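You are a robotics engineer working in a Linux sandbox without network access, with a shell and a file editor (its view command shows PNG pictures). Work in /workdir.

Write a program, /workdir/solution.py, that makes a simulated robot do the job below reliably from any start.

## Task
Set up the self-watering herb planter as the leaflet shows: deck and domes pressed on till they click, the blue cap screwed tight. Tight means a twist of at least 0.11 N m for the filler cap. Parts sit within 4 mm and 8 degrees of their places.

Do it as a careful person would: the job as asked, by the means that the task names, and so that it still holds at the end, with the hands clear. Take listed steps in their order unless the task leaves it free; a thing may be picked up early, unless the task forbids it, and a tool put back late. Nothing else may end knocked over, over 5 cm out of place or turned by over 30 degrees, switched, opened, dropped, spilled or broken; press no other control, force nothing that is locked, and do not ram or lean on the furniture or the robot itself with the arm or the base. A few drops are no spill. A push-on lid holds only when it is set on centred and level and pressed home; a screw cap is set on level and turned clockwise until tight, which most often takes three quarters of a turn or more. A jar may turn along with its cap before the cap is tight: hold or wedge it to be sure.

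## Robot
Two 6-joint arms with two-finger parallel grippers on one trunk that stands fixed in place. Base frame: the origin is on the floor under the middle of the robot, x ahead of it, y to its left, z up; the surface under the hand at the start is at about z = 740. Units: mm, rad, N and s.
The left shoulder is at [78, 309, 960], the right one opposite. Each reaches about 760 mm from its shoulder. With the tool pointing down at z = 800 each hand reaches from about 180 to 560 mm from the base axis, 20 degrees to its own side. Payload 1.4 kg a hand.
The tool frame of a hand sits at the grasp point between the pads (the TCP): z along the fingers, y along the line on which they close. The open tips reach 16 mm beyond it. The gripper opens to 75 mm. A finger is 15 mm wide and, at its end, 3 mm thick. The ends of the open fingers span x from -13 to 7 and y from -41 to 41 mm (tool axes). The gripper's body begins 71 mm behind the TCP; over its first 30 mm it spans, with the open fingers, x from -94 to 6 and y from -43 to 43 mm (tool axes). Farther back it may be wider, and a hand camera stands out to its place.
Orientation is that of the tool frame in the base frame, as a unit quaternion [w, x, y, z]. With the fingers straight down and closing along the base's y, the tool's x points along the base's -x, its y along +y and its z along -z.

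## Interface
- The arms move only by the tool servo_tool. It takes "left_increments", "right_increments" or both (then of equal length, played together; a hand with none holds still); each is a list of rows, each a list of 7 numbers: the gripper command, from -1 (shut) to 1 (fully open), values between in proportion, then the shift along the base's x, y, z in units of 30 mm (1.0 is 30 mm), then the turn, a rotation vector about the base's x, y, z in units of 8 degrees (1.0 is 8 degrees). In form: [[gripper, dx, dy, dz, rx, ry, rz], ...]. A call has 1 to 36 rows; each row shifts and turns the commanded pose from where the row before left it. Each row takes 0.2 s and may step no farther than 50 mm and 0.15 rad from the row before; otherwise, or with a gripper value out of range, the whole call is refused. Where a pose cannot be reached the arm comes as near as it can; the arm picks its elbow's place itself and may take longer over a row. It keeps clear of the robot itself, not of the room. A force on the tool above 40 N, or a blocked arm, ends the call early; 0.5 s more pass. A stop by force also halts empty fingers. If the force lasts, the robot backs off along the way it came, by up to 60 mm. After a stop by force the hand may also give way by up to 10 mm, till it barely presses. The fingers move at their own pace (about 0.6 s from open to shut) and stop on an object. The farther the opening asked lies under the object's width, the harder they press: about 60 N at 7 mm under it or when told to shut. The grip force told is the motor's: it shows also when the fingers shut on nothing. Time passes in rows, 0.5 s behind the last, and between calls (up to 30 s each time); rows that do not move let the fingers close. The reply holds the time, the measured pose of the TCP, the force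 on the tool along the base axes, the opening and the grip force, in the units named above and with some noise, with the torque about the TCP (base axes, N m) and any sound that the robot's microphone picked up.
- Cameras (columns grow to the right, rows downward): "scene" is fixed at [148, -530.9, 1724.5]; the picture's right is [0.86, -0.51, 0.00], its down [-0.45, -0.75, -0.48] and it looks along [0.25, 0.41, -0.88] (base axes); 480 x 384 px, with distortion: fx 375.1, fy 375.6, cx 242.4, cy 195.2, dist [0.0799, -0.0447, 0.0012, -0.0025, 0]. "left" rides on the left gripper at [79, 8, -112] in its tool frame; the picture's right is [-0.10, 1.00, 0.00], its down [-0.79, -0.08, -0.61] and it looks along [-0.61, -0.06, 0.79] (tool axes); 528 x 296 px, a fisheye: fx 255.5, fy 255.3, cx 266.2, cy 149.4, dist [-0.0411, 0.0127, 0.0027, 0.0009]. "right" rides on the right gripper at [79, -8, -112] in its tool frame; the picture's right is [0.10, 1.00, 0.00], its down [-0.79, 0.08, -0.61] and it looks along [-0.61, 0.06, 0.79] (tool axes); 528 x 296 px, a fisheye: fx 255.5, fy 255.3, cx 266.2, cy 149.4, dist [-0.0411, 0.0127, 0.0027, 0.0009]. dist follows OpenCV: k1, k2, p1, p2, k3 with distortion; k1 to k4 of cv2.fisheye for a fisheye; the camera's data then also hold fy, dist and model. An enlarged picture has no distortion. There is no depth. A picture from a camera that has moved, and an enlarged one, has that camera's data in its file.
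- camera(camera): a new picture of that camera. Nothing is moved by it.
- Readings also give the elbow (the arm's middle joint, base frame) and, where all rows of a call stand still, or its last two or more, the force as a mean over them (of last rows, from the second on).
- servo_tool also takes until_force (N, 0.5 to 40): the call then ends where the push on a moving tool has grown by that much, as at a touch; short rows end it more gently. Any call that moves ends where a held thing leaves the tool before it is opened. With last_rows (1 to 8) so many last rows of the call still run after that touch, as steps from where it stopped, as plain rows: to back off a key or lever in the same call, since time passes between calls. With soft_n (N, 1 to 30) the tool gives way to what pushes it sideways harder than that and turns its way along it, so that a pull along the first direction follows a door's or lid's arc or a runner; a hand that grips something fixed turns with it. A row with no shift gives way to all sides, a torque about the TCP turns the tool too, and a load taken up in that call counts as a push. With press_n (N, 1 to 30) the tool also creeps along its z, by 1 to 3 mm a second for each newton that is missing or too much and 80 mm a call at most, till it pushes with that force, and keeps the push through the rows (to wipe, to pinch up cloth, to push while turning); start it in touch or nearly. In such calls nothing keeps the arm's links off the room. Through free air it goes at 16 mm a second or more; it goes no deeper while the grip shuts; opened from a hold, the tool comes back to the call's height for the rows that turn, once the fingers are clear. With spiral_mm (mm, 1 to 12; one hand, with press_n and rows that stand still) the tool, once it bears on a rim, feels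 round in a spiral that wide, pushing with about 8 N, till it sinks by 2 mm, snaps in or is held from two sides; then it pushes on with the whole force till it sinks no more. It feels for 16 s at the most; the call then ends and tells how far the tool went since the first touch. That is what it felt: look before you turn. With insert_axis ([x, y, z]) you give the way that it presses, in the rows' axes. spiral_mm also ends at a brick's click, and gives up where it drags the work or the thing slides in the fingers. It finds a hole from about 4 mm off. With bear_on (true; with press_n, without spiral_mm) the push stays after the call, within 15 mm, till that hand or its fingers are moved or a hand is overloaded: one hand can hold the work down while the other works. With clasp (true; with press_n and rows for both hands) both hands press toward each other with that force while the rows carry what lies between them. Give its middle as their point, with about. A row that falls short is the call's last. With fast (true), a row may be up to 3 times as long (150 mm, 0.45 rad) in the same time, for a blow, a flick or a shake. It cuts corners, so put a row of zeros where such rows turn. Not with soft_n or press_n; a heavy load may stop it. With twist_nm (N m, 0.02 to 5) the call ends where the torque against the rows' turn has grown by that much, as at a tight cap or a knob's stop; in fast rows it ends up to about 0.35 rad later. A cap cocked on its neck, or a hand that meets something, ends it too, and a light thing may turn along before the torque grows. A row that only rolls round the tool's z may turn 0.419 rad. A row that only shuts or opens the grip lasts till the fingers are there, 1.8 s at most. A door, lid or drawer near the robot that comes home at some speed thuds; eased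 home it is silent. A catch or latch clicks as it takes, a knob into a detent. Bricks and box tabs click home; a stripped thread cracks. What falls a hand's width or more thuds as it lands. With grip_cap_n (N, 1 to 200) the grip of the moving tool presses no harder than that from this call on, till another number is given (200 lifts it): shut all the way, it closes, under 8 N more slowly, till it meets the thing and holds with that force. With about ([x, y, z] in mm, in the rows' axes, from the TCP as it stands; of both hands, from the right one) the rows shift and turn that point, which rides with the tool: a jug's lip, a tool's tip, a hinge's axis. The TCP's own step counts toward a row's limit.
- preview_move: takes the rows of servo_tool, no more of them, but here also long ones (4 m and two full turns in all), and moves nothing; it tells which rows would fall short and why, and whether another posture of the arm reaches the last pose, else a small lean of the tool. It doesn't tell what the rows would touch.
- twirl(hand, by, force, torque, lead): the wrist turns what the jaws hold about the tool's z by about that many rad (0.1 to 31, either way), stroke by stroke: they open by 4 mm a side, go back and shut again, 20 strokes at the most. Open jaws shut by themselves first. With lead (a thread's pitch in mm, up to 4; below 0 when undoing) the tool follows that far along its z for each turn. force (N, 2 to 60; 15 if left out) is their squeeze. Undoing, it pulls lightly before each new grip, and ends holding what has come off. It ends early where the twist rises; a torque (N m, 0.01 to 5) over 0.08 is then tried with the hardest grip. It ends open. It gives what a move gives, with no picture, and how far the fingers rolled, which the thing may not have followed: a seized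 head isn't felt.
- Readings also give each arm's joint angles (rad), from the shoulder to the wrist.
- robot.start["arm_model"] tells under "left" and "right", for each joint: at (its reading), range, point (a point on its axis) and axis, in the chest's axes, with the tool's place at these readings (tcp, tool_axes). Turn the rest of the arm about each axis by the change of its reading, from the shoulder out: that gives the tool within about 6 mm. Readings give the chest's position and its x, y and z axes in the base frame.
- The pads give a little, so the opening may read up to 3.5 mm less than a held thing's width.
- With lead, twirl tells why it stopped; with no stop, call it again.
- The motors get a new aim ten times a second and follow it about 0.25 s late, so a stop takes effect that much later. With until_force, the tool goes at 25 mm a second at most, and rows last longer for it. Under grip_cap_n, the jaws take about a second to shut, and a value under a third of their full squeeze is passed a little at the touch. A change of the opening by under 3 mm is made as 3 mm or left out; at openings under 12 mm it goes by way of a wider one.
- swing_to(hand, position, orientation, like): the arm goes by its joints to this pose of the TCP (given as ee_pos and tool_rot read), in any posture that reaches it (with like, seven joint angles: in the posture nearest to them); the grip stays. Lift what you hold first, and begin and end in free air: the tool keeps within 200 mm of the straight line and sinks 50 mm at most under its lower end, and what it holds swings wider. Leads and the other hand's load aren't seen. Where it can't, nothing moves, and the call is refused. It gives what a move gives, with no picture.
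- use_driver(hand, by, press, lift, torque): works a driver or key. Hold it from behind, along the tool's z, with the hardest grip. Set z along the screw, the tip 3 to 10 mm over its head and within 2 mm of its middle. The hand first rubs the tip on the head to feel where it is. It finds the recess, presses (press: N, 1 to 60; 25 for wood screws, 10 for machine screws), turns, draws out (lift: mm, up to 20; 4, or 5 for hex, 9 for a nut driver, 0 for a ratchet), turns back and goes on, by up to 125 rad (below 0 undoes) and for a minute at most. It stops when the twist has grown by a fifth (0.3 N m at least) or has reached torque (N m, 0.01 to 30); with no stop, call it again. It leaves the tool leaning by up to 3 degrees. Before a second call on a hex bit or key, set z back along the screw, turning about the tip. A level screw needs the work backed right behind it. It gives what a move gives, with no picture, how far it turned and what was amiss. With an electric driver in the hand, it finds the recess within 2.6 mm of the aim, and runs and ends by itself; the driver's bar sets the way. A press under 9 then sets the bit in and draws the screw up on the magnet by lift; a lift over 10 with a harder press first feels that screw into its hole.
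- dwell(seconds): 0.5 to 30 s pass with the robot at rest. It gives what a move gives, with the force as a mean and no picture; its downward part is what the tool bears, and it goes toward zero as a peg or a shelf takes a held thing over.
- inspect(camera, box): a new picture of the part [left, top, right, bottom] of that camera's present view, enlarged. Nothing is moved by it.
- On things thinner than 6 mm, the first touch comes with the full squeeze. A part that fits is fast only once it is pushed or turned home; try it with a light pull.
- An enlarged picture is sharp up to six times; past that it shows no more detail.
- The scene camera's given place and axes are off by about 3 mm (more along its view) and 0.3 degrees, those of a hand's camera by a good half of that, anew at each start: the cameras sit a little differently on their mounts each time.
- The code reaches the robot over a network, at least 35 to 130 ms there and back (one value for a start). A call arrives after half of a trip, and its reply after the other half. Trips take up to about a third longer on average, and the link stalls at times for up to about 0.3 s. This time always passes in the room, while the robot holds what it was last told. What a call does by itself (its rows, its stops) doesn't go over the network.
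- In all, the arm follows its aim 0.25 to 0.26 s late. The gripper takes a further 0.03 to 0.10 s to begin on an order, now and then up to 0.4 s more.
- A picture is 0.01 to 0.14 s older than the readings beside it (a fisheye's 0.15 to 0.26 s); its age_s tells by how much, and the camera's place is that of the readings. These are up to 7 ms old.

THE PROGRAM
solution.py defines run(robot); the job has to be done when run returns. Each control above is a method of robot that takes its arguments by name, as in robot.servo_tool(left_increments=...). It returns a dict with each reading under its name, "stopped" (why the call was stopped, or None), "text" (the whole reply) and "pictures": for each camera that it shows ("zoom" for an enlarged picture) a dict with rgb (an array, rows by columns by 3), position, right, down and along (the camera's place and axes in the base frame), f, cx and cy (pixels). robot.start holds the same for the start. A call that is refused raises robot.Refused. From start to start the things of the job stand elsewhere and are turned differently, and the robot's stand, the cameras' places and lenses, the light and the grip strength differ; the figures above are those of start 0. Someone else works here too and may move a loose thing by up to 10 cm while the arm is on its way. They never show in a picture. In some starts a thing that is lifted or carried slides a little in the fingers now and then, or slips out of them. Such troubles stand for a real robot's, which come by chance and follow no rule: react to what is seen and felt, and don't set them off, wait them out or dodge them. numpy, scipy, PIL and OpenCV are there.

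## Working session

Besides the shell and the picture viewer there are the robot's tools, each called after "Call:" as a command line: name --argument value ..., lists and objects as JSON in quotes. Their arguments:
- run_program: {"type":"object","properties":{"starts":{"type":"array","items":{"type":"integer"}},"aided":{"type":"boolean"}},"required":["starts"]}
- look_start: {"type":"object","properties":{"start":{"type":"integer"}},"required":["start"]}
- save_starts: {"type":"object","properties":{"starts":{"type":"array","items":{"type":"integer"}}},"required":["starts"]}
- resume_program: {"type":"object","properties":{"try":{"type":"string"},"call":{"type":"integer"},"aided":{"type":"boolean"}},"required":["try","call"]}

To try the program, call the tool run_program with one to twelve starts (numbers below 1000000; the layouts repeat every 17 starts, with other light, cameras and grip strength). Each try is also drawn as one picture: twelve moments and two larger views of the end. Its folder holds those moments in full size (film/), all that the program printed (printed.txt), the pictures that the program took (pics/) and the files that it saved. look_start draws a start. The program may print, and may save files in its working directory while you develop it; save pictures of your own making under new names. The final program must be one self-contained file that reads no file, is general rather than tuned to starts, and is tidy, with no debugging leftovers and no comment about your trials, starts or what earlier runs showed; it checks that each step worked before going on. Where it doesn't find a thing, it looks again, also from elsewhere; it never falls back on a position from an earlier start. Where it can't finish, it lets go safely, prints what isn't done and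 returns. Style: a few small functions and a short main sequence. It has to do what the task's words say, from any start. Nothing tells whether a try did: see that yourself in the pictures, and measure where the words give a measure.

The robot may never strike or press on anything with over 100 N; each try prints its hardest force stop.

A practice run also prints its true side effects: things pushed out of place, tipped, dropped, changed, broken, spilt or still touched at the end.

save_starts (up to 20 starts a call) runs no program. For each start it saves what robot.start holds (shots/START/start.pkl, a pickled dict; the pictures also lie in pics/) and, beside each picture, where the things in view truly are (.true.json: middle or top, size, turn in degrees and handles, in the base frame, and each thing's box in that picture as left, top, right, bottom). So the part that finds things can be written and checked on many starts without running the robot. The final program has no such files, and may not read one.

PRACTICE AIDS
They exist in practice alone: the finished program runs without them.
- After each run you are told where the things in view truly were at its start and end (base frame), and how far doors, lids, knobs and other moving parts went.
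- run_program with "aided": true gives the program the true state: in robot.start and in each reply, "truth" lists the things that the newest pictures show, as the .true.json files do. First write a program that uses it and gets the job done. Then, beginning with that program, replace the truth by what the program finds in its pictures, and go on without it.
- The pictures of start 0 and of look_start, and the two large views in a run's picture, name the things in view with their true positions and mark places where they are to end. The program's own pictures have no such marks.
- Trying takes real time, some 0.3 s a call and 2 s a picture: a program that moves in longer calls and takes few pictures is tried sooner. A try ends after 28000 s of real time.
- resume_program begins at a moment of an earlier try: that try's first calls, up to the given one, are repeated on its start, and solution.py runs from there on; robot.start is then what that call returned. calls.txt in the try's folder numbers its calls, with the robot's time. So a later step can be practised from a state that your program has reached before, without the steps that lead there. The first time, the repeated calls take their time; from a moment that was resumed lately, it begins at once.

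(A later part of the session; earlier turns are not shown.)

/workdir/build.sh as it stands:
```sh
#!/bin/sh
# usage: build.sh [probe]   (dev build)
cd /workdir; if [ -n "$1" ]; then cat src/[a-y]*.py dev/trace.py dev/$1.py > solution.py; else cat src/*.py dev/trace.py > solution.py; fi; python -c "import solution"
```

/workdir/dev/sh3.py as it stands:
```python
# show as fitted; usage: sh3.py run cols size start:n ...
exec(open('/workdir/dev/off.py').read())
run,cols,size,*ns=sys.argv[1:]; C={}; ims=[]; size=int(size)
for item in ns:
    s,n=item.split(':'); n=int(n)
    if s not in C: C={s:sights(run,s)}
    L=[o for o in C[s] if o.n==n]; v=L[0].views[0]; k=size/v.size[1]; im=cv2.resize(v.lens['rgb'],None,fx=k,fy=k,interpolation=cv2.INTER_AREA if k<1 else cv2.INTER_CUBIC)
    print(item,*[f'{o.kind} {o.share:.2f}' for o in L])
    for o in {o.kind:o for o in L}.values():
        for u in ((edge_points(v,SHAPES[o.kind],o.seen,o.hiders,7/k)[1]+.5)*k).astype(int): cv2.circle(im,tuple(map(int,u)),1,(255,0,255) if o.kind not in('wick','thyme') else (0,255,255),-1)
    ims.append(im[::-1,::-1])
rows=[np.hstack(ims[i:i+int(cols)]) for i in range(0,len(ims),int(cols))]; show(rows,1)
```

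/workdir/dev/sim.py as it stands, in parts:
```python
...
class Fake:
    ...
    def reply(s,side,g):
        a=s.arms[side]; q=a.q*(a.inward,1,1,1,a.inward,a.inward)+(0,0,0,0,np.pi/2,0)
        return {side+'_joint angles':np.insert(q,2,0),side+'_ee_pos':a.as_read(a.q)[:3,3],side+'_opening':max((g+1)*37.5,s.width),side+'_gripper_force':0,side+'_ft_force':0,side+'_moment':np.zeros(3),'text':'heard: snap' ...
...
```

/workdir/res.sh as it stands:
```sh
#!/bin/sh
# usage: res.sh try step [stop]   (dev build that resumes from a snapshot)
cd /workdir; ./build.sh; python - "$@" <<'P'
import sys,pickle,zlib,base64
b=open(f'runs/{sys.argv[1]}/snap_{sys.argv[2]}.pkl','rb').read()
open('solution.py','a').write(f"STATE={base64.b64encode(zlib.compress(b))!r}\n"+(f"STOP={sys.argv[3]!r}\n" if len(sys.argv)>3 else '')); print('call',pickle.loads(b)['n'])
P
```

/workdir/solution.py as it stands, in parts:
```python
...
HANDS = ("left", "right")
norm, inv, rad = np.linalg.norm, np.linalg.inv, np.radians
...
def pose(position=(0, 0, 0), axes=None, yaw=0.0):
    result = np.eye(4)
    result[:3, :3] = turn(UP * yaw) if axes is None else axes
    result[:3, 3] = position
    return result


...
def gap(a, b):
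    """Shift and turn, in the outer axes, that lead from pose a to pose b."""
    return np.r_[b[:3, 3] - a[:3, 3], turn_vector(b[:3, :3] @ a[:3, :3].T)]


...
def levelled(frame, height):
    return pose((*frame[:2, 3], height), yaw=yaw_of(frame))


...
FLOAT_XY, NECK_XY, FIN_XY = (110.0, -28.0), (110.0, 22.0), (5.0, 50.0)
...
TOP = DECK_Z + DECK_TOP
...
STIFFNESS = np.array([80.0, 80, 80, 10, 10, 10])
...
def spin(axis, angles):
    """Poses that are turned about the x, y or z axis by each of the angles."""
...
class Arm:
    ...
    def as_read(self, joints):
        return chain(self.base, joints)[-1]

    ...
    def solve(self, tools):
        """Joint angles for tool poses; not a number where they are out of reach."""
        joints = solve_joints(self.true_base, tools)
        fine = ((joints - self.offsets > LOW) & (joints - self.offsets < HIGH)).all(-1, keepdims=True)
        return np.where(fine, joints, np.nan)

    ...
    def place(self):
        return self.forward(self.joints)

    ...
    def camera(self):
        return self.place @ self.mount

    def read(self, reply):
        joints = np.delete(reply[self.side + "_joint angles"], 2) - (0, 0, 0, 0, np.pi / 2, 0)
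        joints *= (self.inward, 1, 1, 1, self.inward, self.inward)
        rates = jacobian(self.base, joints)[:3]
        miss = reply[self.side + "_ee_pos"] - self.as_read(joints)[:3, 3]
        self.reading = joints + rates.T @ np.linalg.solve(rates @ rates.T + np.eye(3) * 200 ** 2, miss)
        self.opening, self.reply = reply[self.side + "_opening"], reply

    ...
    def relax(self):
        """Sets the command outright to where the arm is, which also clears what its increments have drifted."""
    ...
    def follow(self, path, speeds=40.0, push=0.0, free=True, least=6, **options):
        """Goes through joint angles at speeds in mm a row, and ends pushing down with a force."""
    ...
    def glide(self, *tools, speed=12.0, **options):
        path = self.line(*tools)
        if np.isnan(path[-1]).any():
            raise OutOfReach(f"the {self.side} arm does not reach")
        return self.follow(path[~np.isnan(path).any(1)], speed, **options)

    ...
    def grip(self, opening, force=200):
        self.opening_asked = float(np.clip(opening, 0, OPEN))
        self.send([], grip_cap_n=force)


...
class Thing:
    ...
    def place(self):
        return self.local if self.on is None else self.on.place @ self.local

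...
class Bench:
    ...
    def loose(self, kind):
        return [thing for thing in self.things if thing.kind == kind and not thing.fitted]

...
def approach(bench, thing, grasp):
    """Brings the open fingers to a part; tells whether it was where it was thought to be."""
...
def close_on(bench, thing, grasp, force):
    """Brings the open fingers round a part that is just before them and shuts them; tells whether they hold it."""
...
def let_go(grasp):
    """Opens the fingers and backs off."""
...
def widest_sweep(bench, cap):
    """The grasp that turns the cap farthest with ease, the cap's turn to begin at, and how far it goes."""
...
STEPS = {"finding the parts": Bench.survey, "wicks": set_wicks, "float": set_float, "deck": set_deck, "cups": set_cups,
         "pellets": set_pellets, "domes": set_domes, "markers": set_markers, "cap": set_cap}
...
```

```bash
cd /workdir && cat src/b_shapes.py src/c_vision.py
```

```text
# ---------------------------------------------------------------- shapes

class Solid:
    """A convex piece of a part."""

    def __init__(self, points, colour=None):
        hull = ConvexHull(points)
        self.colour, self.points = colour, hull.points[hull.vertices]
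        self.planes = np.unique(hull.equations.round(5), axis=0)
        edges = [(np.delete(face, k), i, j) for i, face in enumerate(hull.simplices)
                 for k, j in enumerate(hull.neighbors[i])
                 if i < j and hull.equations[i, :3] @ hull.equations[j, :3] < 0.99999]
        self.ends = hull.points[np.array([edge[0] for edge in edges])]
        self.sides = hull.equations[np.array([edge[1:] for edge in edges])]
        self.middle = (self.points.min(0) + self.points.max(0)) / 2
        self.radius = norm(self.points - self.middle, axis=1).max()

    def outline(self, eye, spacing):
        """Points, tangents and outward directions along the outline seen from eye."""
        facing = self.sides @ np.r_[eye, 1] > 0
        chosen = facing[:, 0] != facing[:, 1]
        start, run = self.ends[chosen, 0], self.ends[chosen, 1] - self.ends[chosen, 0]
        length = norm(run, axis=1)
        total = np.r_[0, np.cumsum(length)]
        along = np.arange(spacing / 2, total[-1], spacing)
        k = np.searchsorted(total, along) - 1
        points = start[k] + run[k] * ((along - total[k]) / length[k])[:, None]
        return points, run[k] / length[k, None], self.sides[chosen][k, :, :3].sum(1)

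    def hides(self, eye, points, margin=0.0, reach=1.0):
        """Which rays from eye meet the piece before they have gone reach times the way to the points."""
        rays = points - eye
        near = norm(np.cross(self.middle - eye, rays), axis=1) < (self.radius + abs(margin) * 2) * norm(rays, axis=1)
        rate = rays[near] @ self.planes[:, :3].T
        rate[np.abs(rate) < 1e-9] = 1e-9
        cut = (margin - self.planes @ np.r_[eye, 1]) / rate
        enter = np.where(rate < 0, cut, 0).max(1, initial=0)
        near[near] = enter < np.where(rate > 0, cut, reach).min(1, initial=reach)
        return near


def circle(x, y, z, radius, count=48):
    angle = np.arange(count) * 2 * np.pi / count
    return np.c_[x + radius * np.cos(angle), y + radius * np.sin(angle), np.full(count, z)]


def lathe(profile, colour=None, x=0.0, y=0.0):
    return Solid(np.vstack([circle(x, y, z, radius) for z, radius in profile]), colour)


def block(xs, ys, zs, colour=None):
    return Solid([(x, y, z) for x in xs for y in ys for z in zs], colour)


def slab(profile, colour):
    """The planter's rounded oblong, drawn in by an inset at each height."""
    return Solid(np.vstack([circle(x * 144, y * 54, z, 6 - inset, 16) for z, inset in profile
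                            for x in (-1, 1) for y in (-1, 1)]), colour)


def rim(points, colour, dark_inside=True, half=0):
    """A level edge within a part, anticlockwise, with a darker side: a hole or a socket's top.

    Of a hole, half picks what is near the eye (1) or far from it (-1)."""
    following = np.roll(points, -1, axis=0)
    tangents = (following - points) / norm(following - points, axis=1)[:, None]
    return (points + following) / 2, tangents, np.cross(tangents, UP) * (-1 if dark_inside else 1), colour, half


def oblong(x, y, z, a, b, count=3):
    corners = np.array([(x - a, y - b, z), (x + a, y - b, z), (x + a, y + b, z), (x - a, y + b, z)])
    return np.vstack([np.linspace(corners[k], corners[(k + 1) % 4], count * (2 - k % 2), endpoint=False)
                      for k in range(4)])


class Shape:
    """Solids give the outline; rims lie within it and may be hidden by the walls; covers hide other things."""

    def __init__(self, solids, rims=(), walls=(), covers=None, round_=True):
        self.solids, self.rims, self.walls, self.round = list(solids), list(rims), list(walls), round_
        self.covers = covers or self.solids
        self.points = np.vstack([solid.points for solid in self.solids])
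        self.height = self.points[:, 2].max()
        self.radius = norm(self.points[:, :2], axis=1).max()


CUP_X, CUP_Y, SLOT_Y = (-100.0, -30.0, 40.0), 8.0, -44.0
FLOAT_XY, NECK_XY, FIN_XY = (110.0, -28.0), (110.0, 22.0), (5.0, 50.0)
FLOOR, RIM, DECK_TOP = 6.0, 65.0, 12.0
DECK_Z = RIM - 7.0
TOP = DECK_Z + DECK_TOP


def trough_body():
    return slab([(0, 5.9), (0.8, 3), (3, 0.8), (6, 0), (RIM - 1.5, 0), (RIM - 0.4, 0.4), (RIM, 1.5)], "trough")


def trough_shape():
    sockets = [(x, CUP_Y, FLOOR + 14, 5.25, 9.5) for x in CUP_X] + [(*FLOAT_XY, FLOOR + 22, 9.6, 14)]
    rims = [rim(circle(x, y, z - 1.5, inner, 24), "trough") for x, y, z, inner, _ in sockets]
    rims += [rim(circle(x, y, z, outer, 32), "trough", False) for x, y, z, _, outer in sockets]
    rims += [rim(oblong(0, 0, RIM - 0.5, 147.4, 57.4, 16), "trough", half=1)]
    walls = [block((-150, 150), (s * 57, s * 60), (0, RIM - 1)) for s in (-1, 1)]
    walls += [block((s * 147, s * 150), (-60, 60), (0, RIM - 1)) for s in (-1, 1)]
    covers = walls + [lathe([(0, outer), (z, outer)], None, x, y) for x, y, z, _, outer in sockets]
    return Shape([trough_body()], rims, walls, covers, round_=False)


def deck_shape(z=0.0, more=()):
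    top = z + DECK_TOP
    fin = Solid([(FIN_XY[0] + x * (35 - a), FIN_XY[1] + y * (4 - b), top + h) for x in (-1, 1) for y in (-1, 1)
                 for h, a, b in ((0, 0, 1), (0, 1, 0), (21, 0, 1), (21, 1, 0), (22, 1, 1))], "deck")
    fittings = [fin, lathe([(top, 13), (top + 12, 13)], "deck", *NECK_XY)]
    fittings += [block((x - 10.4, x + 10.4), (SLOT_Y - 6.9, SLOT_Y + 6.9), (top, top + 14), "deck") for x in CUP_X]
    rims = [rim(oblong(x, SLOT_Y, top + 12.7, 6.4, 2.9), "deck") for x in CUP_X]
    rims += [rim(circle(*NECK_XY, top + 12, 8.9, 24), "deck")]
    rims += [rim(circle(x, CUP_Y, top - 1.5 + 1.3 * half, 20.5, 40), "deck", half=half) for x in CUP_X for half in (1, -1)]
    return Shape([slab([(top - 3, 0), (top, 0)], "deck"), *fittings, *more], rims, [fin], round_=False)


def marker_shape(colour):
    blade = [(x * (6 - inset), y * (2.5 - inset), z) for z, inset in ((0, 1.3), (1.3, 0), (26, 0)) for x in (-1, 1) for y in (-1, 1)]
    head = block((-17.8, 17.8), (-2.5, 2.5), (24.7, 44), "yellowish" if colour == "mint" else colour)
    return Shape([head, Solid(blade, colour)], round_=False)


MARKERS = ("basil", "thyme", "mint")
SHAPES = {
    "trough": trough_shape(),
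    "deck": deck_shape(),
    "planter": deck_shape(DECK_Z, [trough_body()]),
    "rack": Shape([block((-11, 11), (-8, 8), (0, 22), "wood")]),
    "wick": Shape([lathe([(0, 4.2), (0.8, 5), (39.2, 5), (40, 4.2)], "wick")]),
    "float": Shape([lathe([(0, 8), (1, 9), (16, 9), (17, 8)], "float"),
                    lathe([(16, 3), (81.3, 3), (82, 2.3)], "float")]),
    "cup": Shape([lathe([(0, 17.1), (2.4, 19.1), (29, 19.1)], "cup"), lathe([(27.9, 25), (31, 25)], "cup"),
                  lathe([(30, 19.9), (41.2, 19.9), (43, 18.9)], "cup")]),
    "pellet": Shape([lathe([(0, 13.7), (2.3, 16), (46.7, 16)], "pellet")]),
    "dome": Shape([lathe([(0, 24), (34.8, 24), (41.4, 20.9), (45, 14.7)], "dome")]),
    "cap": Shape([lathe([(0, 17.6), (16, 17.6), (17, 16.6)], "cap")]),
    **{name: marker_shape(name) for name in MARKERS},
}

# Cross sections of a finger: place along the tool's z, its back edge in x, its thickness.
FINGER = ((16, -7, 3), (0, -19, 6), (-14, -31, 11), (-30, -48, 22), (-42, -70, 31), (-62, -94, 32))
FINGER_PIECES = [Solid([(x, y, z) for z, back, thick in pair for x in (6.5, back) for y in (0, thick)])
                 for pair in zip(FINGER, FINGER[1:])]
PALM = block((-94, 6), (-46, 46), (-105, -60))


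def gripper_pieces(tool, opening):
    """The solids of a gripper, each with its pose."""
    mirror = np.diag([1.0, -1, 1, 1])
    return [(PALM, tool)] + [(piece, tool @ side @ pose((0, opening / 2, 0)))
                             for side in (np.eye(4), mirror) for piece in FINGER_PIECES]


# ---------------------------------------------------------------- seeing

WOOD = np.array([0.22, -0.45])
# Each colour as ranges of log(red / green), log(blue / green) and log(green), all taken against the table's.
COLOURS = {
    "trough": ((-0.75, -0.24), (-0.12, 0.42), (-1.9, 0.6)),
    "deck": ((-0.30, -0.08), (0.22, 0.58), (-0.35, 1.2)),
    "wick": ((0.17, 0.58), (-0.18, 0.25), (-1.3, 0.25)),
    "float": ((0.62, 3.0), (-0.3, 0.9), (-3.0, 0.1)),
    "cup": ((-0.5, -0.09), (0.24, 0.8), (-4.0, -0.72)),
    "pellet": ((-0.11, 0.28), (0.10, 0.45), (-2.4, -0.55)),
    "dome": ((-0.42, -0.06), (0.08, 0.6), (-0.5, 0.45)),
    "cap": ((-1.6, -0.33), (0.68, 2.0), (-2.4, 0.2)),
    "basil": ((-1.8, -0.36), (-0.6, 0.16), (-1.2, 0.4)),
    "thyme": ((-0.08, 0.7), (0.58, 1.9), (-2.0, 0.1)),
    "mint": ((-0.2, 0.15), (-2.6, -0.45), (-0.6, 0.7)),
    "yellowish": ((-0.2, 0.15), (-2.6, -0.15), (-1.2, 0.7)),
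    "wood": ((-0.09, 0.12), (-0.25, 0.14), (-1.1, 0.6)),
    "finger": ((-0.45, 0.0), (0.15, 0.8), (-4.0, -0.55)),
}


def tones(rgb):
    log = np.log(rgb + 4)
    return np.stack([log[..., 0] - log[..., 1], log[..., 2] - log[..., 1], log[..., 1]], -1)


def sample(image, pixels):
    flat = pixels.reshape(-1, 2).astype(np.float32)
    rows = np.resize(flat, (len(flat) // 256 + 1, 256, 2))
    values = cv2.remap(image, rows, None, cv2.INTER_LINEAR, borderMode=cv2.BORDER_REPLICATE)
    return values.reshape(-1, *image.shape[2:])[:len(flat)].reshape(pixels.shape[:-1] + image.shape[2:])


def camera_pose(picture):
    axes = np.array([picture["right"], picture["down"], picture["along"]], float).T
    return pose(picture["position"], Rotation.from_matrix(axes).as_matrix())


def project(lens, points):
    """Pixels of points that are given in the camera's axes."""
    x, y, z = np.moveaxis(points, -1, 0)
    k = lens.get("dist")
    if lens.get("model") == "fisheye":
        off = np.hypot(x, y) + 1e-9
        angle = np.arctan2(off, z)
        scale = angle * np.polyval([k[3], k[2], k[1], k[0], 1], angle ** 2) / off
    else:
        scale = 1 / np.maximum(z, 1.0)
        if k is not None:
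            scale = scale * np.polyval([k[1], k[0], 1], np.minimum((x * x + y * y) * scale ** 2, 1.0))
    return np.stack([lens["cx"] + lens["f"] * x * scale, lens["cy"] + lens.get("fy", lens["f"]) * y * scale], -1)


def rays(lens, pixels):
    """Directions, in the camera's axes, of the lines of sight through pixels."""
    flat = (np.asarray(pixels, float) - (lens["cx"], lens["cy"])) / lens["f"]
    if lens.get("model") != "fisheye":
        return np.c_[flat, np.ones(len(flat))]
    seen = norm(flat, axis=1) + 1e-9
    angle = seen / (1 + lens["dist"][0] * seen ** 2 + lens["dist"][1] * seen ** 4)
    return np.c_[flat * (np.sin(angle) / seen)[:, None], np.cos(angle)]


class View:
    """A picture, with the table's tone in it to judge colours by."""

    def __init__(self, picture, wood=None, enlarged=False):
        self.lens, self.zoom = picture, picture["f"] / 255
        self.rgb = cv2.GaussianBlur(picture["rgb"].astype(np.float32), (0, 0), 0.7)
        self.tones = tones(cv2.GaussianBlur(self.rgb, (0, 0), 0.7))
        self.size = np.array(self.rgb.shape[1::-1])
        self.camera, self.hiders = None, []
        tint = WOOD if wood is None else wood[:2]
        flat = self.tones[::2, ::2].reshape(-1, 3)
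        woody = flat[(np.abs(flat[:, :2] - tint) < (0.08, 0.14)).all(1) & (flat[:, 2] > 4)]
        if len(woody) > (0 if wood is None else 0.1 * len(flat)) and not enlarged:
            wood = np.r_[np.median(woody[:, :2], axis=0), np.percentile(woody[:, 2], 60)]
        self.wood = np.r_[WOOD, 4.8] if wood is None else wood

    def mask(self, colour):
        """How well each pixel has that colour, from 0 to 1."""
        low, high = np.array(COLOURS[colour], np.float32).T + self.wood.astype(np.float32)
        inside = np.minimum(self.tones - low, high - self.tones) / np.float32((0.06, 0.08, 0.2)) + 0.5
        return np.prod(cv2.split(np.clip(inside, 0, 1)), axis=0)

    def likeness(self, colour, pixels):
        """A milder mask at some pixels, which allows for shade and gloss."""
        low, high = np.array(COLOURS[colour]).T
        tone = sample(self.tones, pixels) - self.wood
        excess = np.maximum(np.maximum(low - tone, tone - high) + (0.02, 0.02, 0.1), 0) / (0.13, 0.18, 0.9)
        return np.exp(-(excess ** 2).sum(-1))

    @cached_property
    def clear(self):
        """Which pixels are not covered by the hiders."""
        clear = np.ones(self.rgb.shape[:2], np.float32)
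        for solid, frame in self.hiders:
            points = apply(frame, solid.outline(inv(frame)[:3, 3], 6.0)[0])
            if (points[:, 2] > 1).sum() > 2:
                pixels = np.clip(project(self.lens, points[points[:, 2] > 1]), -3000, 3000)
                cv2.fillConvexPoly(clear, cv2.convexHull(pixels.astype(np.int32)), 0)
        return clear

    def shows(self, points, border=3):
        pixels = project(self.lens, points)
        return (points[:, 2] > 10) & (pixels > border).all(1) & (pixels < self.size - 1 - border).all(1)


def edge_points(view, shape, placed, hiders=(), step=5.0):
    """The visible edges of a shape whose pose in the camera's axes is placed.

    Gives points (in the shape's axes), their pixels, the image normals toward the outer or darker side,
    each point's colour and whether it lies on a rim. Hiders are solids with poses in the camera's axes."""
    eye = inv(placed)[:3, 3]
    distance = norm(shape.points - eye, axis=1).mean()
    spacing = np.clip(step * distance / view.lens["f"], shape.radius / 60, max(shape.radius / 8, 1.5))
    groups = []
    for solid in shape.solids:
        points, tangents, outward = solid.outline(eye, spacing)
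        keep = view.shows(apply(placed, points))
        for other in shape.solids:
            if other is not solid:
                keep[keep] = ~other.hides(eye, points[keep], 0.3, 9.0 if other.colour == solid.colour else 0.98)
        groups.append((points[keep], tangents[keep], outward[keep], solid.colour, False))
    for points, tangents, outward, colour, half in shape.rims:
        keep = view.shows(apply(placed, points)) & (eye[2] - points[:, 2] > 0.25 * norm(eye - points, axis=1))
        keep &= half * ((points - eye) * outward).sum(1) >= 0
        for wall in shape.walls:
            keep[keep] = ~wall.hides(eye, points[keep])
        groups.append((points[keep], tangents[keep], outward[keep], colour, True))
    points, tangents, outward = (np.vstack([group[k] for group in groups]) for k in range(3))
    colours, on_rim = (np.concatenate([np.full(len(group[0]), group[k]) for group in groups]) for k in (3, 4))
    keep = np.ones(len(points), bool)
    for solid, frame in hiders:
        local = inv(frame)
        keep[keep] = ~solid.hides(local[:3, 3], apply(local @ placed, points[keep]), 1.0)
    points = points[keep]
    pixels = project(view.lens, apply(placed, points))
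    along, out = (project(view.lens, apply(placed, points + 0.1 * way[keep])) - pixels for way in (tangents, outward))
    normals = along[:, ::-1] * (1, -1) / (norm(along, axis=1)[:, None] + 1e-9)
    normals *= np.sign((normals * out).sum(1))[:, None]
    return points, pixels, normals, colours[keep], on_rim[keep]


def edge_strength(view, pixels, normals, colours, on_rim, offsets):
    """How much the picture looks like each edge at offsets (half a pixel apart) along its normal."""
    spots = pixels[:, None] + offsets[None, :, None] * normals[:, None]
    value = np.sqrt(sample(view.rgb, spots) + 2)
    change = np.zeros(value.shape)
    change[:, 2:-2] = value[:, 4:] - value[:, :-4]
    own = np.zeros(value.shape[:2])
    for colour in set(colours):
        own[colours == colour] = view.likeness(colour, spots[colours == colour])
    inner = np.maximum(np.roll(own, 4, axis=1), np.roll(own, 7, axis=1))
    outer = np.minimum(np.roll(own, -5, axis=1), np.roll(own, -8, axis=1))
    slope = np.where(on_rim[:, None], np.maximum(-change.sum(2), 0) / 1.73, norm(change, axis=2))
    weight = np.sqrt(inner) * np.where(on_rim[:, None], 1, 0.25 + 0.75 * np.clip(1 - outer / (inner + 0.02), 0, 1))
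    weight[:, :8] = weight[:, -8:] = 0
    return slope, weight


def match_edges(view, shape, placed, hiders, span):
    """For each visible edge point the three likeliest places of the edge within span pixels."""
    points, pixels, normals, colours, on_rim = edge_points(view, shape, placed, hiders)
    if not len(points):
        return None
    offsets = np.arange(-np.ceil(span) - 4, np.ceil(span) + 4.1, 0.5)
    slope, weight = edge_strength(view, pixels, normals, colours, on_rim, offsets)
    before, after = np.roll(slope, 1, axis=1), np.roll(slope, -1, axis=1)
    score = np.where((slope >= before) & (slope > after), weight * slope ** 2 / (slope ** 2 + 0.5 ** 2), 0)
    best = np.argsort(-score, axis=1)[:, :3]
    score, slope, before, after = (np.take_along_axis(v, best, 1) for v in (score, slope, before, after))
    places = offsets[best] + 0.25 * (after - before) / np.maximum(2 * slope - before - after, 1e-6)
    return view, points, normals, places + (pixels * normals).sum(1)[:, None], np.where(score > 0.12, score, 0)


def slide_onto(view, shape, placed, hiders, span):
    """Turns the line of sight by up to span pixels till the shape's outline lies on its colour."""
    _, pixels, normals, colours, on_rim = edge_points(view, shape, placed, hiders, 8.0)
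    if (~on_rim).sum() < 8:
        return placed
    span *= view.zoom
    step = max(1.5, span / 20)
    grid = np.arange(-span, span + 0.1, step)
    shifts = np.stack(np.meshgrid(grid, grid), -1).reshape(-1, 2)
    score = -0.1 * (~on_rim).sum() * (norm(shifts, axis=1) / span) ** 2
    for colour in set(colours[~on_rim]):
        chosen = (colours == colour) & ~on_rim
        mask = cv2.GaussianBlur(view.mask(colour), (0, 0), step / 2)
        for side in (1, -1):
            spots = (pixels - side * (1 + step) * normals)[chosen][:, None] + shifts
            score += side * sample(mask, spots).sum(0)
    lens, middle = view.lens, pixels.mean(0)
    old, new = (np.r_[(p - (lens["cx"], lens["cy"])) / lens["f"], 1] for p in (middle, middle + shifts[score.argmax()]))
    return pose(axes=turn(np.cross(old, new) / norm(old) / norm(new))) @ placed


def edge_misses(match, placed, swell, scale):
    """How far each edge lies from its likeliest place, how that changes with the pose, and how far to trust it."""
    view, points, normals, places, scores = match
    moved = apply(placed, points)
    steps = np.eye(3)[:, None] * 1e-3
    now = (project(view.lens, moved) * normals).sum(1)
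    rates = ((project(view.lens, moved + steps) * normals).sum(2) - now).T @ placed[:3, :3] / 1e-3
    misses = places - now[:, None] - swell
    weights = scores / (1 + (misses / scale) ** 2) ** 2 / max(scale, 1.0) ** 2
    best = np.arange(len(points)), weights.argmax(1)
    return misses[best], np.c_[rates, np.cross(points, rates), np.ones(len(points))], weights[best]


def fit_shape(views, shape, guess, doubt, hiders=(), span=8.0, prior=None):
    """Fits a shape's pose (in the camera's axes) to the edges in pictures from one place.

    Doubt is how far (mm, rad, in the shape's own axes) the pose may lie from the prior, or else the guess; span is
    how far to seek, in pixels of a plain picture. Blur may swell all edges alike, so that is fitted too.
    Gives the pose, the share of the edges that were found, and the pose's covariance."""
    placed, prior, swell = guess.copy(), guess if prior is None else prior, 0.0
    stiffness = np.diag(1 / np.r_[doubt[:5], 0.001 if shape.round else doubt[5], 0.5] ** 2)
    for widths in np.geomspace([max(span * view.zoom, 3.0) for view in views], 2.0, 5):
        matches = [(match_edges(view, shape, placed, hiders, width), width) for view, width in zip(views, widths)]
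        if not any(match for match, _ in matches):
            return guess, 0.0, inv(stiffness)[:6, :6]
        for part in np.geomspace(0.67, 0.27, 4):
            misses, rates, weights = map(np.concatenate, zip(*(edge_misses(match, placed, swell, max(part * width, 0.6))
                                                              for match, width in matches if match)))
            information = rates.T @ (rates * weights[:, None]) + stiffness
            pull = rates.T @ (misses * weights) + stiffness @ np.r_[gap(np.eye(4), inv(placed) @ prior), -swell]
            step = np.linalg.solve(information, pull)
            placed, swell = placed @ nudge(step[:6]), swell + step[6]
    return placed, ((weights > 0) & (np.abs(misses) < 1.5)).sum() / max(len(misses), 20), inv(information)[:6, :6]
```

```bash
cd /workdir && cat > dev/p14.py <<'E'
def capt(bench,arm):
    r=bench.robot.camera(camera=arm.side); T={t['name']:t for t in r.get('truth',[])} if isinstance(r.get('truth'),list) else {t['name']:t for t in r['truth']['things']}
    c=T.get('filler cap'); d=T.get('planter deck') or T.get('planter trough')
    return (c and (c['centre'],c['yaw']), d and d['yaw'])
def probe(bench):
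    for a in bench.arms: a.read(bench.robot.start); a.aim=a.as_read(a.reading); a.opening_asked=a.opening
    bench.active=None
    cap = bench.loose('cap')[0]; cap.on = bench.trough; cap.local = pose((*NECK_XY, TOP+1.5)); cap.mouth=0
    grasp, start, sweep = widest_sweep(bench, cap); arm=grasp.arm
    cap.local = cap.local @ start
    print(approach(bench, cap, grasp))
    for force in (12, 20, 35):
        print('close',close_on(bench, cap, grasp, force),arm.opening,arm.reply[arm.side+'_gripper_force'],capt(bench,arm))
        begin, held = levelled(cap.place, cap.place[2, 3]), inv(cap.place) @ arm.place
        held[:3, :3] = grasp.hold[:3, :3]; arm.burden=-2.0
        for deg in (2,4,7,10,20,40,70):
            path=arm.solve(begin @ spin(2, -np.array([rad(deg)])) @ held)
            arm.follow(path,23.0,free=False)
            print(force,deg,'turned %.1f'%np.degrees(-gap(begin @ held, arm.place)[5]),'lag %.2f'%(STIFFNESS[5] * (path[-1] - arm.joints)[5]),arm.reply[arm.side+'_moment'],arm.opening,arm.reply[arm.side+'_gripper_force'],capt(bench,arm),flush=True)
            if force>30 and deg>=10: break
        arm.burden=0.0; arm.relax(); arm.grip(grasp.width+20)
        arm.glide(*(begin @ spin(2, -np.linspace(rad(deg), 0, 8)) @ grasp.hold), speed=35)
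    let_go(grasp)
STEPS['cap']=probe
E
./res.sh 021_start88 cap && cat dev/p14.py >> solution.py && python -c "import solution"
```

```text
call 712
```

Call:
resume_program --try "021_start88" --call 845 --aided true

```text
start 88: the program crashed; ended at 1463 s after 0 calls; force stops 0; side effects: none; picture: runs/022_start88/film.png
truly, at the start (base frame, mm): planter trough middle [521.0, 26.0, 772.0], turned 86.0 degrees; clay wick middle [422.0, -161.0, 760.0], turned -103.0 degrees; plant cup middle [657.0, 268.0, 761.0], turned -19.0 degrees; peat pellet middle [348.0, 468.0, 763.0], turned -45.0 degrees; basil marker middle [574.0, -352.0, 770.0], turned -82.0 degrees; plant cup middle [417.0, 258.0, 761.0], turned -152.0 degrees; peat pellet middle [732.0, 499.0, 763.0], turned -38.0 degrees; thyme marker middle [555.0, -213.0, 770.0], turned -82.0 degrees; clay wick middle [269.0, -199.0, 760.0], turned 131.0 degrees; plant cup middle [626.0, 385.0, 761.0], turned 91.0 degrees; peat pellet middle [281.0, 333.0, 763.0], turned 122.0 degrees; mint marker middle [564.0, -282.0, 770.0], turned -82.0 degrees; level float middle [431.0, -234.0, 781.0], turned -100.0 degrees; planter deck middle [362.0, 52.0, 757.0], turned -89.0 degrees; seed dome middle [528.0, 291.0, 762.0], turned -165.0 degrees; seed dome middle [387.0, 381.0, 762.0], turned -113.0 degrees
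truly, at the end (base frame, mm): planter trough middle [518.0, 25.0, 772.0], turned 87.0 degrees; clay wick middle [509.0, -4.0, 766.0], turned -96.0 degrees; plant cup middle [509.0, -4.0, 804.0], turned -53.0 degrees; peat pellet middle [507.0, -75.0, 810.0], turned -117.0 degrees; basil marker middle [558.0, -76.0, 832.0], turned -92.0 degrees; plant cup middle [506.0, -75.0, 804.0], turned 176.0 degrees; thyme marker middle [561.0, -7.0, 832.0], turned -93.0 degrees; clay wick middle [512.0, 65.0, 766.0], turned -172.0 degrees; plant cup middle [512.0, 65.0, 804.0], turned 49.0 degrees; peat pellet middle [510.0, -4.0, 810.0], turned 29.0 degrees; mint marker middle [564.0, 64.0, 832.0], turned -92.0 degrees; level float middle [550.0, 134.0, 787.0], turned -41.0 degrees; planter deck middle [518.0, 25.0, 815.0], turned 88.0 degrees; seed dome middle [509.0, -4.0, 836.0], turned 162.0 degrees; seed dome middle [506.0, -75.0, 836.0], turned 173.0 degrees; seed dome middle [512.0, 65.0, 836.0], turned 107.0 degrees
Traceback (most recent call last):
  File "solution.py", line 1901, in run
    bench, to_do = Bench(robot), list(STEPS)
                   ~~~~~^^^^^^^
  File "solution.py", line 1263, in __init__
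    self.arms = [Arm(robot, side, self.sounds) for side in HANDS]
                 ~~~^^^^^^^^^^^^^^^^^^^^^^^^^^
  File "solution.py", line 562, in __init__
    self.lens = robot.start["pictures"][side]
                ~~~~~~~~~~~~~~~~~~~~~~~^^^^^^
KeyError: 'left'
```

```bash
cd /workdir && cat >> dev/trace.py <<'E'
_run=globals().get('run')
def run(robot):
    if 'STATE' in globals():
        robot.start=dict(robot.start,pictures={h:robot.camera(camera=h)['pictures'][h] for h in HANDS})
    _run(robot)
E
./res.sh 021_start88 cap && cat dev/p14.py >> solution.py && python -c "import solution"
```

```text
call 712
```

Call:
resume_program --try "021_start88" --call 845 --aided true

```text
start 88: the program ran to its end; ended at 1558 s after 68 calls; force stops 0; side effects: none; picture: runs/023_start88/film.png
truly, at the start (base frame, mm): planter trough middle [521.0, 26.0, 772.0], turned 86.0 degrees; clay wick middle [422.0, -161.0, 760.0], turned -103.0 degrees; plant cup middle [657.0, 268.0, 761.0], turned -19.0 degrees; peat pellet middle [348.0, 468.0, 763.0], turned -45.0 degrees; basil marker middle [574.0, -352.0, 770.0], turned -82.0 degrees; plant cup middle [417.0, 258.0, 761.0], turned -152.0 degrees; peat pellet middle [732.0, 499.0, 763.0], turned -38.0 degrees; thyme marker middle [555.0, -213.0, 770.0], turned -82.0 degrees; clay wick middle [269.0, -199.0, 760.0], turned 131.0 degrees; plant cup middle [626.0, 385.0, 761.0], turned 91.0 degrees; peat pellet middle [281.0, 333.0, 763.0], turned 122.0 degrees; mint marker middle [564.0, -282.0, 770.0], turned -82.0 degrees; level float middle [431.0, -234.0, 781.0], turned -100.0 degrees; planter deck middle [362.0, 52.0, 757.0], turned -89.0 degrees; seed dome middle [528.0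, 291.0, 762.0], turned -165.0 degrees; seed dome middle [387.0, 381.0, 762.0], turned -113.0 degrees
truly, at the end (base frame, mm): planter trough middle [518.0, 25.0, 772.0], turned 87.0 degrees; plant cup middle [510.0, -4.0, 804.0], turned -53.0 degrees; peat pellet middle [507.0, -75.0, 810.0], turned -118.0 degrees; basil marker middle [558.0, -76.0, 832.0], turned -92.0 degrees; plant cup middle [506.0, -75.0, 804.0], turned 176.0 degrees; peat pellet middle [513.0, 66.0, 810.0], turned -102.0 degrees; thyme marker middle [561.0, -7.0, 832.0], turned -93.0 degrees; plant cup middle [512.0, 65.0, 804.0], turned 49.0 degrees; peat pellet middle [510.0, -4.0, 810.0], turned 29.0 degrees; level float middle [550.0, 134.0, 787.0], turned -41.0 degrees; planter deck middle [518.0, 25.0, 815.0], turned 87.0 degrees; seed dome middle [510.0, -4.0, 836.0], turned 161.0 degrees; seed dome middle [506.0, -75.0, 836.0], turned 173.0 degrees; seed dome middle [512.0, 65.0, 836.0], turned 107.0 degrees; filler cap middle [501.0, 136.0, 819.0], turned 149.0 degrees; wick holder middle [369.0, -218.0, 748.0], turned -90.0 degrees
True
close True 34.3 13.9 (([501.0, 136.0, 819.0], 149.0), 88.0)
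12 2 turned 1.5 lag 0.13 [-0.1, -0.09, 0.06] 34.3 14.1 (([501.0, 136.0, 819.0], 149.0), 88.0)
12 4 turned 3.4 lag 0.13 [-0.04, -0.04, 0.09] 34.3 13.0 (([501.0, 136.0, 819.0], 149.0), 88.0)
12 7 turned 6.7 lag 0.08 [-0.04, -0.01, 0.09] 33.8 12.4 (([501.0, 136.0, 819.0], 149.0), 88.0)
12 10 turned 9.9 lag 0.03 [0.03, 0.01, 0.03] 33.6 9.6 (([501.0, 136.0, 819.0], 149.0), 88.0)
12 20 turned 18.7 lag 0.25 [-0.1, -0.03, 0.14] 33.8 11.5 (([501.0, 136.0, 819.0], 149.0), 88.0)
12 40 turned 39.4 lag 0.08 [0.05, -0.02, 0.04] 33.6 9.5 (([501.0, 136.0, 819.0], 149.0), 88.0)
12 70 turned 68.6 lag 0.13 [0.03, 0.01, 0.16] 32.4 11.6 (([501.0, 136.0, 819.0], 149.0), 88.0)
close True 34.1 20.3 (([501.0, 136.0, 819.0], 149.0), 88.0)
20 2 turned 1.1 lag 0.18 [0.1, 0.04, 0.15] 34.1 20.1 (([501.0, 136.0, 819.0], 149.0), 88.0)
20 4 turned 3.0 lag 0.19 [-0.08, -0.08, 0.07] 34.1 19.0 (([501.0, 136.0, 819.0], 149.0), 88.0)
20 7 turned 6.3 lag 0.15 [-0.04, 0.08, 0.06] 33.6 17.8 (([501.0, 136.0, 819.0], 149.0), 88.0)
20 10 turned 9.7 lag 0.05 [-0.03, -0.04, 0.07] 33.4 16.1 (([501.0, 136.0, 819.0], 149.0), 88.0)
20 20 turned 17.8 lag 0.40 [-0.05, 0.06, 0.32] 33.6 16.6 (([501.0, 136.0, 819.0], 149.0), 88.0)
20 40 turned 38.7 lag 0.20 [0.02, -0.01, 0.17] 33.1 19.8 (([501.0, 136.0, 819.0], 149.0), 88.0)
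20 70 turned 67.8 lag 0.08 [0.0, -0.01, -0.01] 0.0 37.2 (([501.0, 136.0, 819.0], 149.0), 87.0)
close True 34.1 31.1 (([501.0, 136.0, 819.0], 149.0), 87.0)
35 2 turned 1.1 lag 0.19 [0.16, -0.03, 0.21] 33.8 30.9 (([501.0, 136.0, 819.0], 149.0), 87.0)
35 4 turned 2.8 lag 0.25 [0.13, 0.05, 0.26] 33.8 30.8 (([501.0, 136.0, 819.0], 149.0), 87.0)
35 7 turned 6.1 lag 0.21 [-0.05, 0.02, 0.13] 33.6 30.3 (([501.0, 136.0, 819.0], 149.0), 87.0)
35 10 turned 9.6 lag 0.09 [-0.05, -0.04, 0.05] 33.4 28.5 (([501.0, 136.0, 819.0], 149.0), 87.0)
```

```bash
cd /workdir; OMP_NUM_THREADS=1 python dev/sh3.py 021 4 330 87:161 87:163 83:215 83:218 83:233 95:43 95:45 95:47 95:50 95:56 89:163 88:174
```

```text
87:161 mint 0.95
87:163 mint 0.45 mint 0.40 mint 0.45 mint 0.45 mint 0.65
83:215 cap 0.00
83:218 cap 0.00
83:233 cap 0.87
95:43 pellet 0.97
95:45 pellet 0.00
95:47 pellet 0.00
95:50 pellet 0.00
95:56 pellet 0.35
89:163 mint 0.56 mint 0.58 mint 0.57 mint 0.56 mint 0.59
88:174 mint 0.00 mint 0.00 mint 0.00 mint 0.00 mint 0.00
```

View /workdir/m.png

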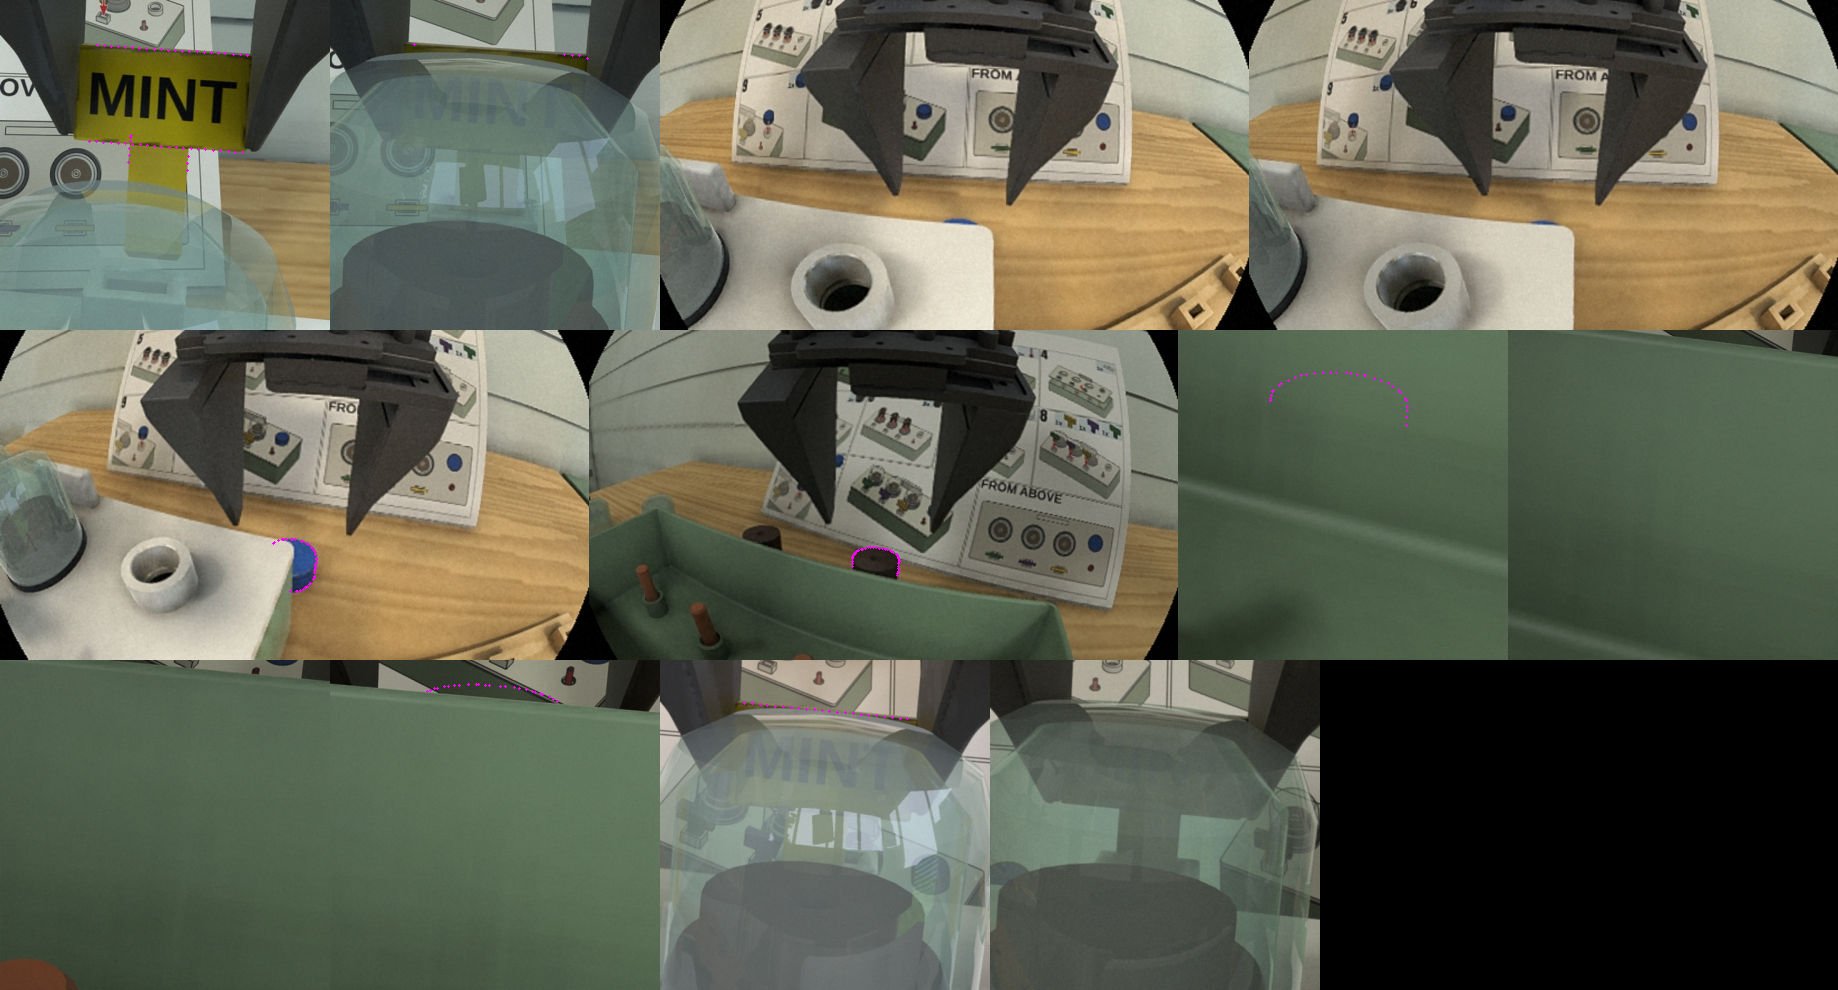

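```bash
cd /workdir && sed -n '/##### deck/,/== deck/p' runs/021_start95/log.txt | cut -c1-220; cat dev/tr.py; OMP_NUM_THREADS=1 python dev/tr.py 021 95 43 48 | cut -c1-250; grep -l "" runs/01[6-8]_start{19,36,53,2}/log.txt 2>/dev/null | while read f; do echo $f; sed -n '/##### markers/,/##### cap/p' $f | grep '==\|TROUBLE'; done
```

```text
##### deck call 226 t 390 cpu 38
   stock behind pellet 4.0 38.0
== pellet [620. -12. 740.] right 35 32 to [ 596. -300.  740.] 5.23
      ~43 pellet 0.97 [ 5.7  4.  -1.3  0.2  0.1 -0. ]
      ~44 pellet 0.99 [-0.1  0.2  0.8 -0.2 -0.4 -0. ]
spot pellet [ 4.7  5.  -0.5  0.1 -0.3 -0. ]
      ~45 pellet 0.00 [ 0.  0.  0. -0. -0.  0.]
  at 0 [29.3 -5.7  8.1]
      ~46 pellet 0.00 [ 0.  0.  0. -0. -0.  0.]
  at 1 [ 1.8  0.1 -2.9]
      ~47 pellet 0.00 [ 0.  0.  0. -0. -0. -0.]
  at 2 [ 3.8  0.6 -1.9]
   > right stopped in row 1 (right hand): the force on the tool passed its limit at 40 N (the readings are from after the stop); the commanded pose is now the measured one
  grip 51.9 0.0 [ 3.5  1.1 -0.4]
== pellet [624.7  -7.  739.5] right 41 32 to [ 596. -300.  740.] 5.48
      ~48 pellet 1.00 [ 2.6 -0.1 -0.4 -0.2  0.   0. ]
      ~49 pellet 0.99 [-1.2  0.2  1.3 -0.  -0.1 -0. ]
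spot pellet [ 1.4  0.1  0.9 -0.2 -0.1 -0. ]
      ~50 pellet 0.00 [ 0.  0.  0. -0.  0. -0.]
  at 0 [-7.5  2.7 -2. ]
      ~51 pellet 0.00 [ 0.  0.  0.  0. -0. -0.]
  at 1 [-9.2  1.4 -4.6]
      ~52 pellet 0.00 [-0. -0. -0.  0. -0. -0.]
  at 2 [-11.7   2.5  -7.5]
== pellet [626.1  -6.8 740.3] right 41 32 to [ 596. -300.  740.] 6.29
      ~53 pellet 1.00 [ 0.  -1.4 -3.4  0.1 -0.1 -0. ]
      ~54 pellet 0.85 [ 2.9  2.2  5.9  0.1 -0.3  0. ]
spot pellet [ 2.9  0.8  2.5  0.2 -0.3  0. ]
      ~55 pellet 0.00 [ 0.  0.  0. -0.  0.  0.]
  at 0 [-10.2   1.5  -5.9]
      ~56 pellet 0.35 [ 1.   1.5  2.4 -0.  -0.   0. ]
  at 1 [ 0.5 -1.   1.4]
  grip 30.1 19.2 [ 0.6 -1.2  1.5]
      ~57 pellet 0.57 [-1.5  1.  -1.4 -0.2 -0.8 -0. ]
      ~57 pellet 0.88 [-3.1  0.9 -2.6 -0.2 -0.  -0. ]
  held [ 4.7  0.8  1.4  0.2  0.1 -0.1]
  down [ 1.2 -0.   1.3] 0.47
      ~58 pellet 0.89 [ 2.  -0.2  2.1 -0.2 -0.4  0. ]
  left [ 2.  -0.2  2.1] 0.5
   stock behind pellet 3.1 6.8
== pellet [628.  84. 740.] left 35 32 to [492. 376. 740.] 4.7
      ~59 pellet 1.00 [-4.6 -0.2 -1.3  0.  -0.   0. ]
      ~60 pellet 1.00 [-2.   0.6  1.9  0.1 -0.2 -0. ]
spot pellet [-5.5  3.6  0.5  0.  -0.2 -0. ]
      ~61 pellet 0.93 [ 0.4 -1.5  1.2 -0.1 -0.1  0. ]
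  at 0 [-1.6 -0.8 -0.7]
  grip 30.1 19.5 [-0.3  0.3 -0.8]
      ~62 pellet 0.92 [ 0.1 -0.1 -0.2 -0.1 -0.4 -0. ]
  held [-0.2  0.  -0.7  0.1 -0.4  0.1]
  down [1.3 1.3 1.3] 0.38
      ~63 pellet 0.96 [ 2.8  0.9  1.4 -0.1 -0.5 -0. ]
  left [2.8 0.9 1.4] 0.53
== deck [366.6  62.4 741.2] left 10 8 to [366.3 102.6 740. ] 2.81
# arm trace between two picture numbers; usage: tr.py run start n0 n1
import sys,pickle,numpy as np
sys.path.insert(0,'/workdir'); import solution as S
np.set_printoptions(precision=0,suppress=True,linewidth=220,sign=' ')
run,s,n0,n1=sys.argv[1:]; T=pickle.load(open(f'/workdir/runs/{run}_start{s}/trace.pkl','rb')); n=0
for e in T:
    if e[0]=='sighted': n=e[1][0]
    if not int(n0)<=n<=int(n1): continue
    if e[0]=='sent':
        base=S.pose((60,300 if e[1]=='left' else -300,960)); t=e[2]; print(f'  sent {t:.0f}',S.chain(base,e[3])[-1][:3,3],e[3]*1e3)
    if e[0]=='follow': print('     way',e[3],'miss',(e[2][-1]-e[5])*1e3,'xyz',S.jacobian(base,e[5])[:3]@(e[5]-e[2][-1]))
    if e[0]=='say': print(*e[1:])
    if e[0]=='sighted' and e[2]!='planter': print('   ~',n,e[2],round(e[5],2),S.gap(np.eye(4),S.inv(e[3])@e[4])*(1,1,1,57,57,57))
   ~ 43 pellet 0.97 [ 6.  4. -1.  0.  0. -0.]
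   ~ 44 pellet 0.99 [-0.  0.  1. -0. -0. -0.]
spot pellet [ 5.  5. -1.  0. -0. -0.]
  sent 403 [ 636.   28.  827.] [  545.  1327.   457.   599.   181.   276.]
     way [-1.  1. -1.  1.  0. -1.] miss [ 2. 29.  4. 56. -2. -4.] xyz [ 16.   7.  26.]
   ~ 45 pellet 0.0 [ 0.  0.  0. -0. -0.  0.]
  at 0 [29. -6.  8.]
  sent 407 [ 624.   21.  800.] [  545.  1344.   497.   614.   174.   272.]
     way [-1.  1. -1.  1. -1. -1.] miss [  2.  12. -36.  41.   2.  -0.] xyz [ 3.  0. -1.]
   ~ 46 pellet 0.0 [ 0.  0.  0. -0. -0.  0.]
  at 1 [ 2.  0. -3.]
  sent 410 [ 623.   23.  802.] [  551.  1351.   476.   627.   188.   274.]
     way [ 1.  1. -1.  1.  1. -1.] miss [  1.   5. -15.  28.  -8.  -2.] xyz [ 4.  0.  1.]
   ~ 47 pellet 0.0 [ 0.  0.  0. -0. -0. -0.]
  at 2 [ 4.  1. -2.]
  sent 412 [ 624.   24.  805.] [  551.  1329.   510.   606.   185.   274.]
     way [ 0.  0.  0.  1. -1.  0.] miss [ -0.  22. -34.  35. -12.   0.] xyz [ 4.  0.  5.]
  sent 412 [ 617.   20.  786.] [  552.  1364.   495.   630.   187.   276.]
  grip 51.9 0.0 [ 4.  1. -0.]
  sent 415 [ 623.   24.  810.] [  552.  1340.   466.   646.   187.   276.]
  sent 418 [ 600.   17.  869.] [  565.  1087.   731.   633.   201.   293.]
     way [ 1. -1.  1.  1.  1.  1.] miss [  1.   4.  20. -21.  -3.  -5.] xyz [ 1. -0.  8.]
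== pellet [625.  -7. 739.] right 41 32 to [ 596. -300.  740.] 5.482029586268119
  sent 426 [ 614.   24.  842.] [  588.  1173.   696.   555.   333.   426.]
     way [ 1.  1. -1. -1.  1.  1.] miss [  1. -17.  20. -14.   5.  -1.] xyz [-1. -0. -5.]
   ~ 48 pellet 1.0 [ 3. -0. -0. -0.  0.  0.]
runs/016_start36/log.txt
== mint [ 556. -148.  748.] right 47 36 to [584.2  27.3 812.9] 4.1
== mint [582.4  27.8 811.2] left 41 36 to [586.5 167.8 811.6] 1.83
== thyme [548. -80. 748.] left 47 36 to [587.3  98.  811.8] 2.86
== basil [ 564. -220.  748.] right 47 36 to [583.7  27.1 812.5] 2.27
runs/017_start53/log.txt
== mint [ 556. -152.  748.] right 47 36 to [585.   29.7 812.6] 4.68
== mint [581.5  27.  812.3] left 35 36 to [589.4 166.8 812.6] 1.97
== thyme [548. -80. 748.] left 47 36 to [586.5  97.9 811.8] 3.55
== basil [ 564. -220.  748.] right 47 36 to [581.9  27.5 812.6] 2.81
```

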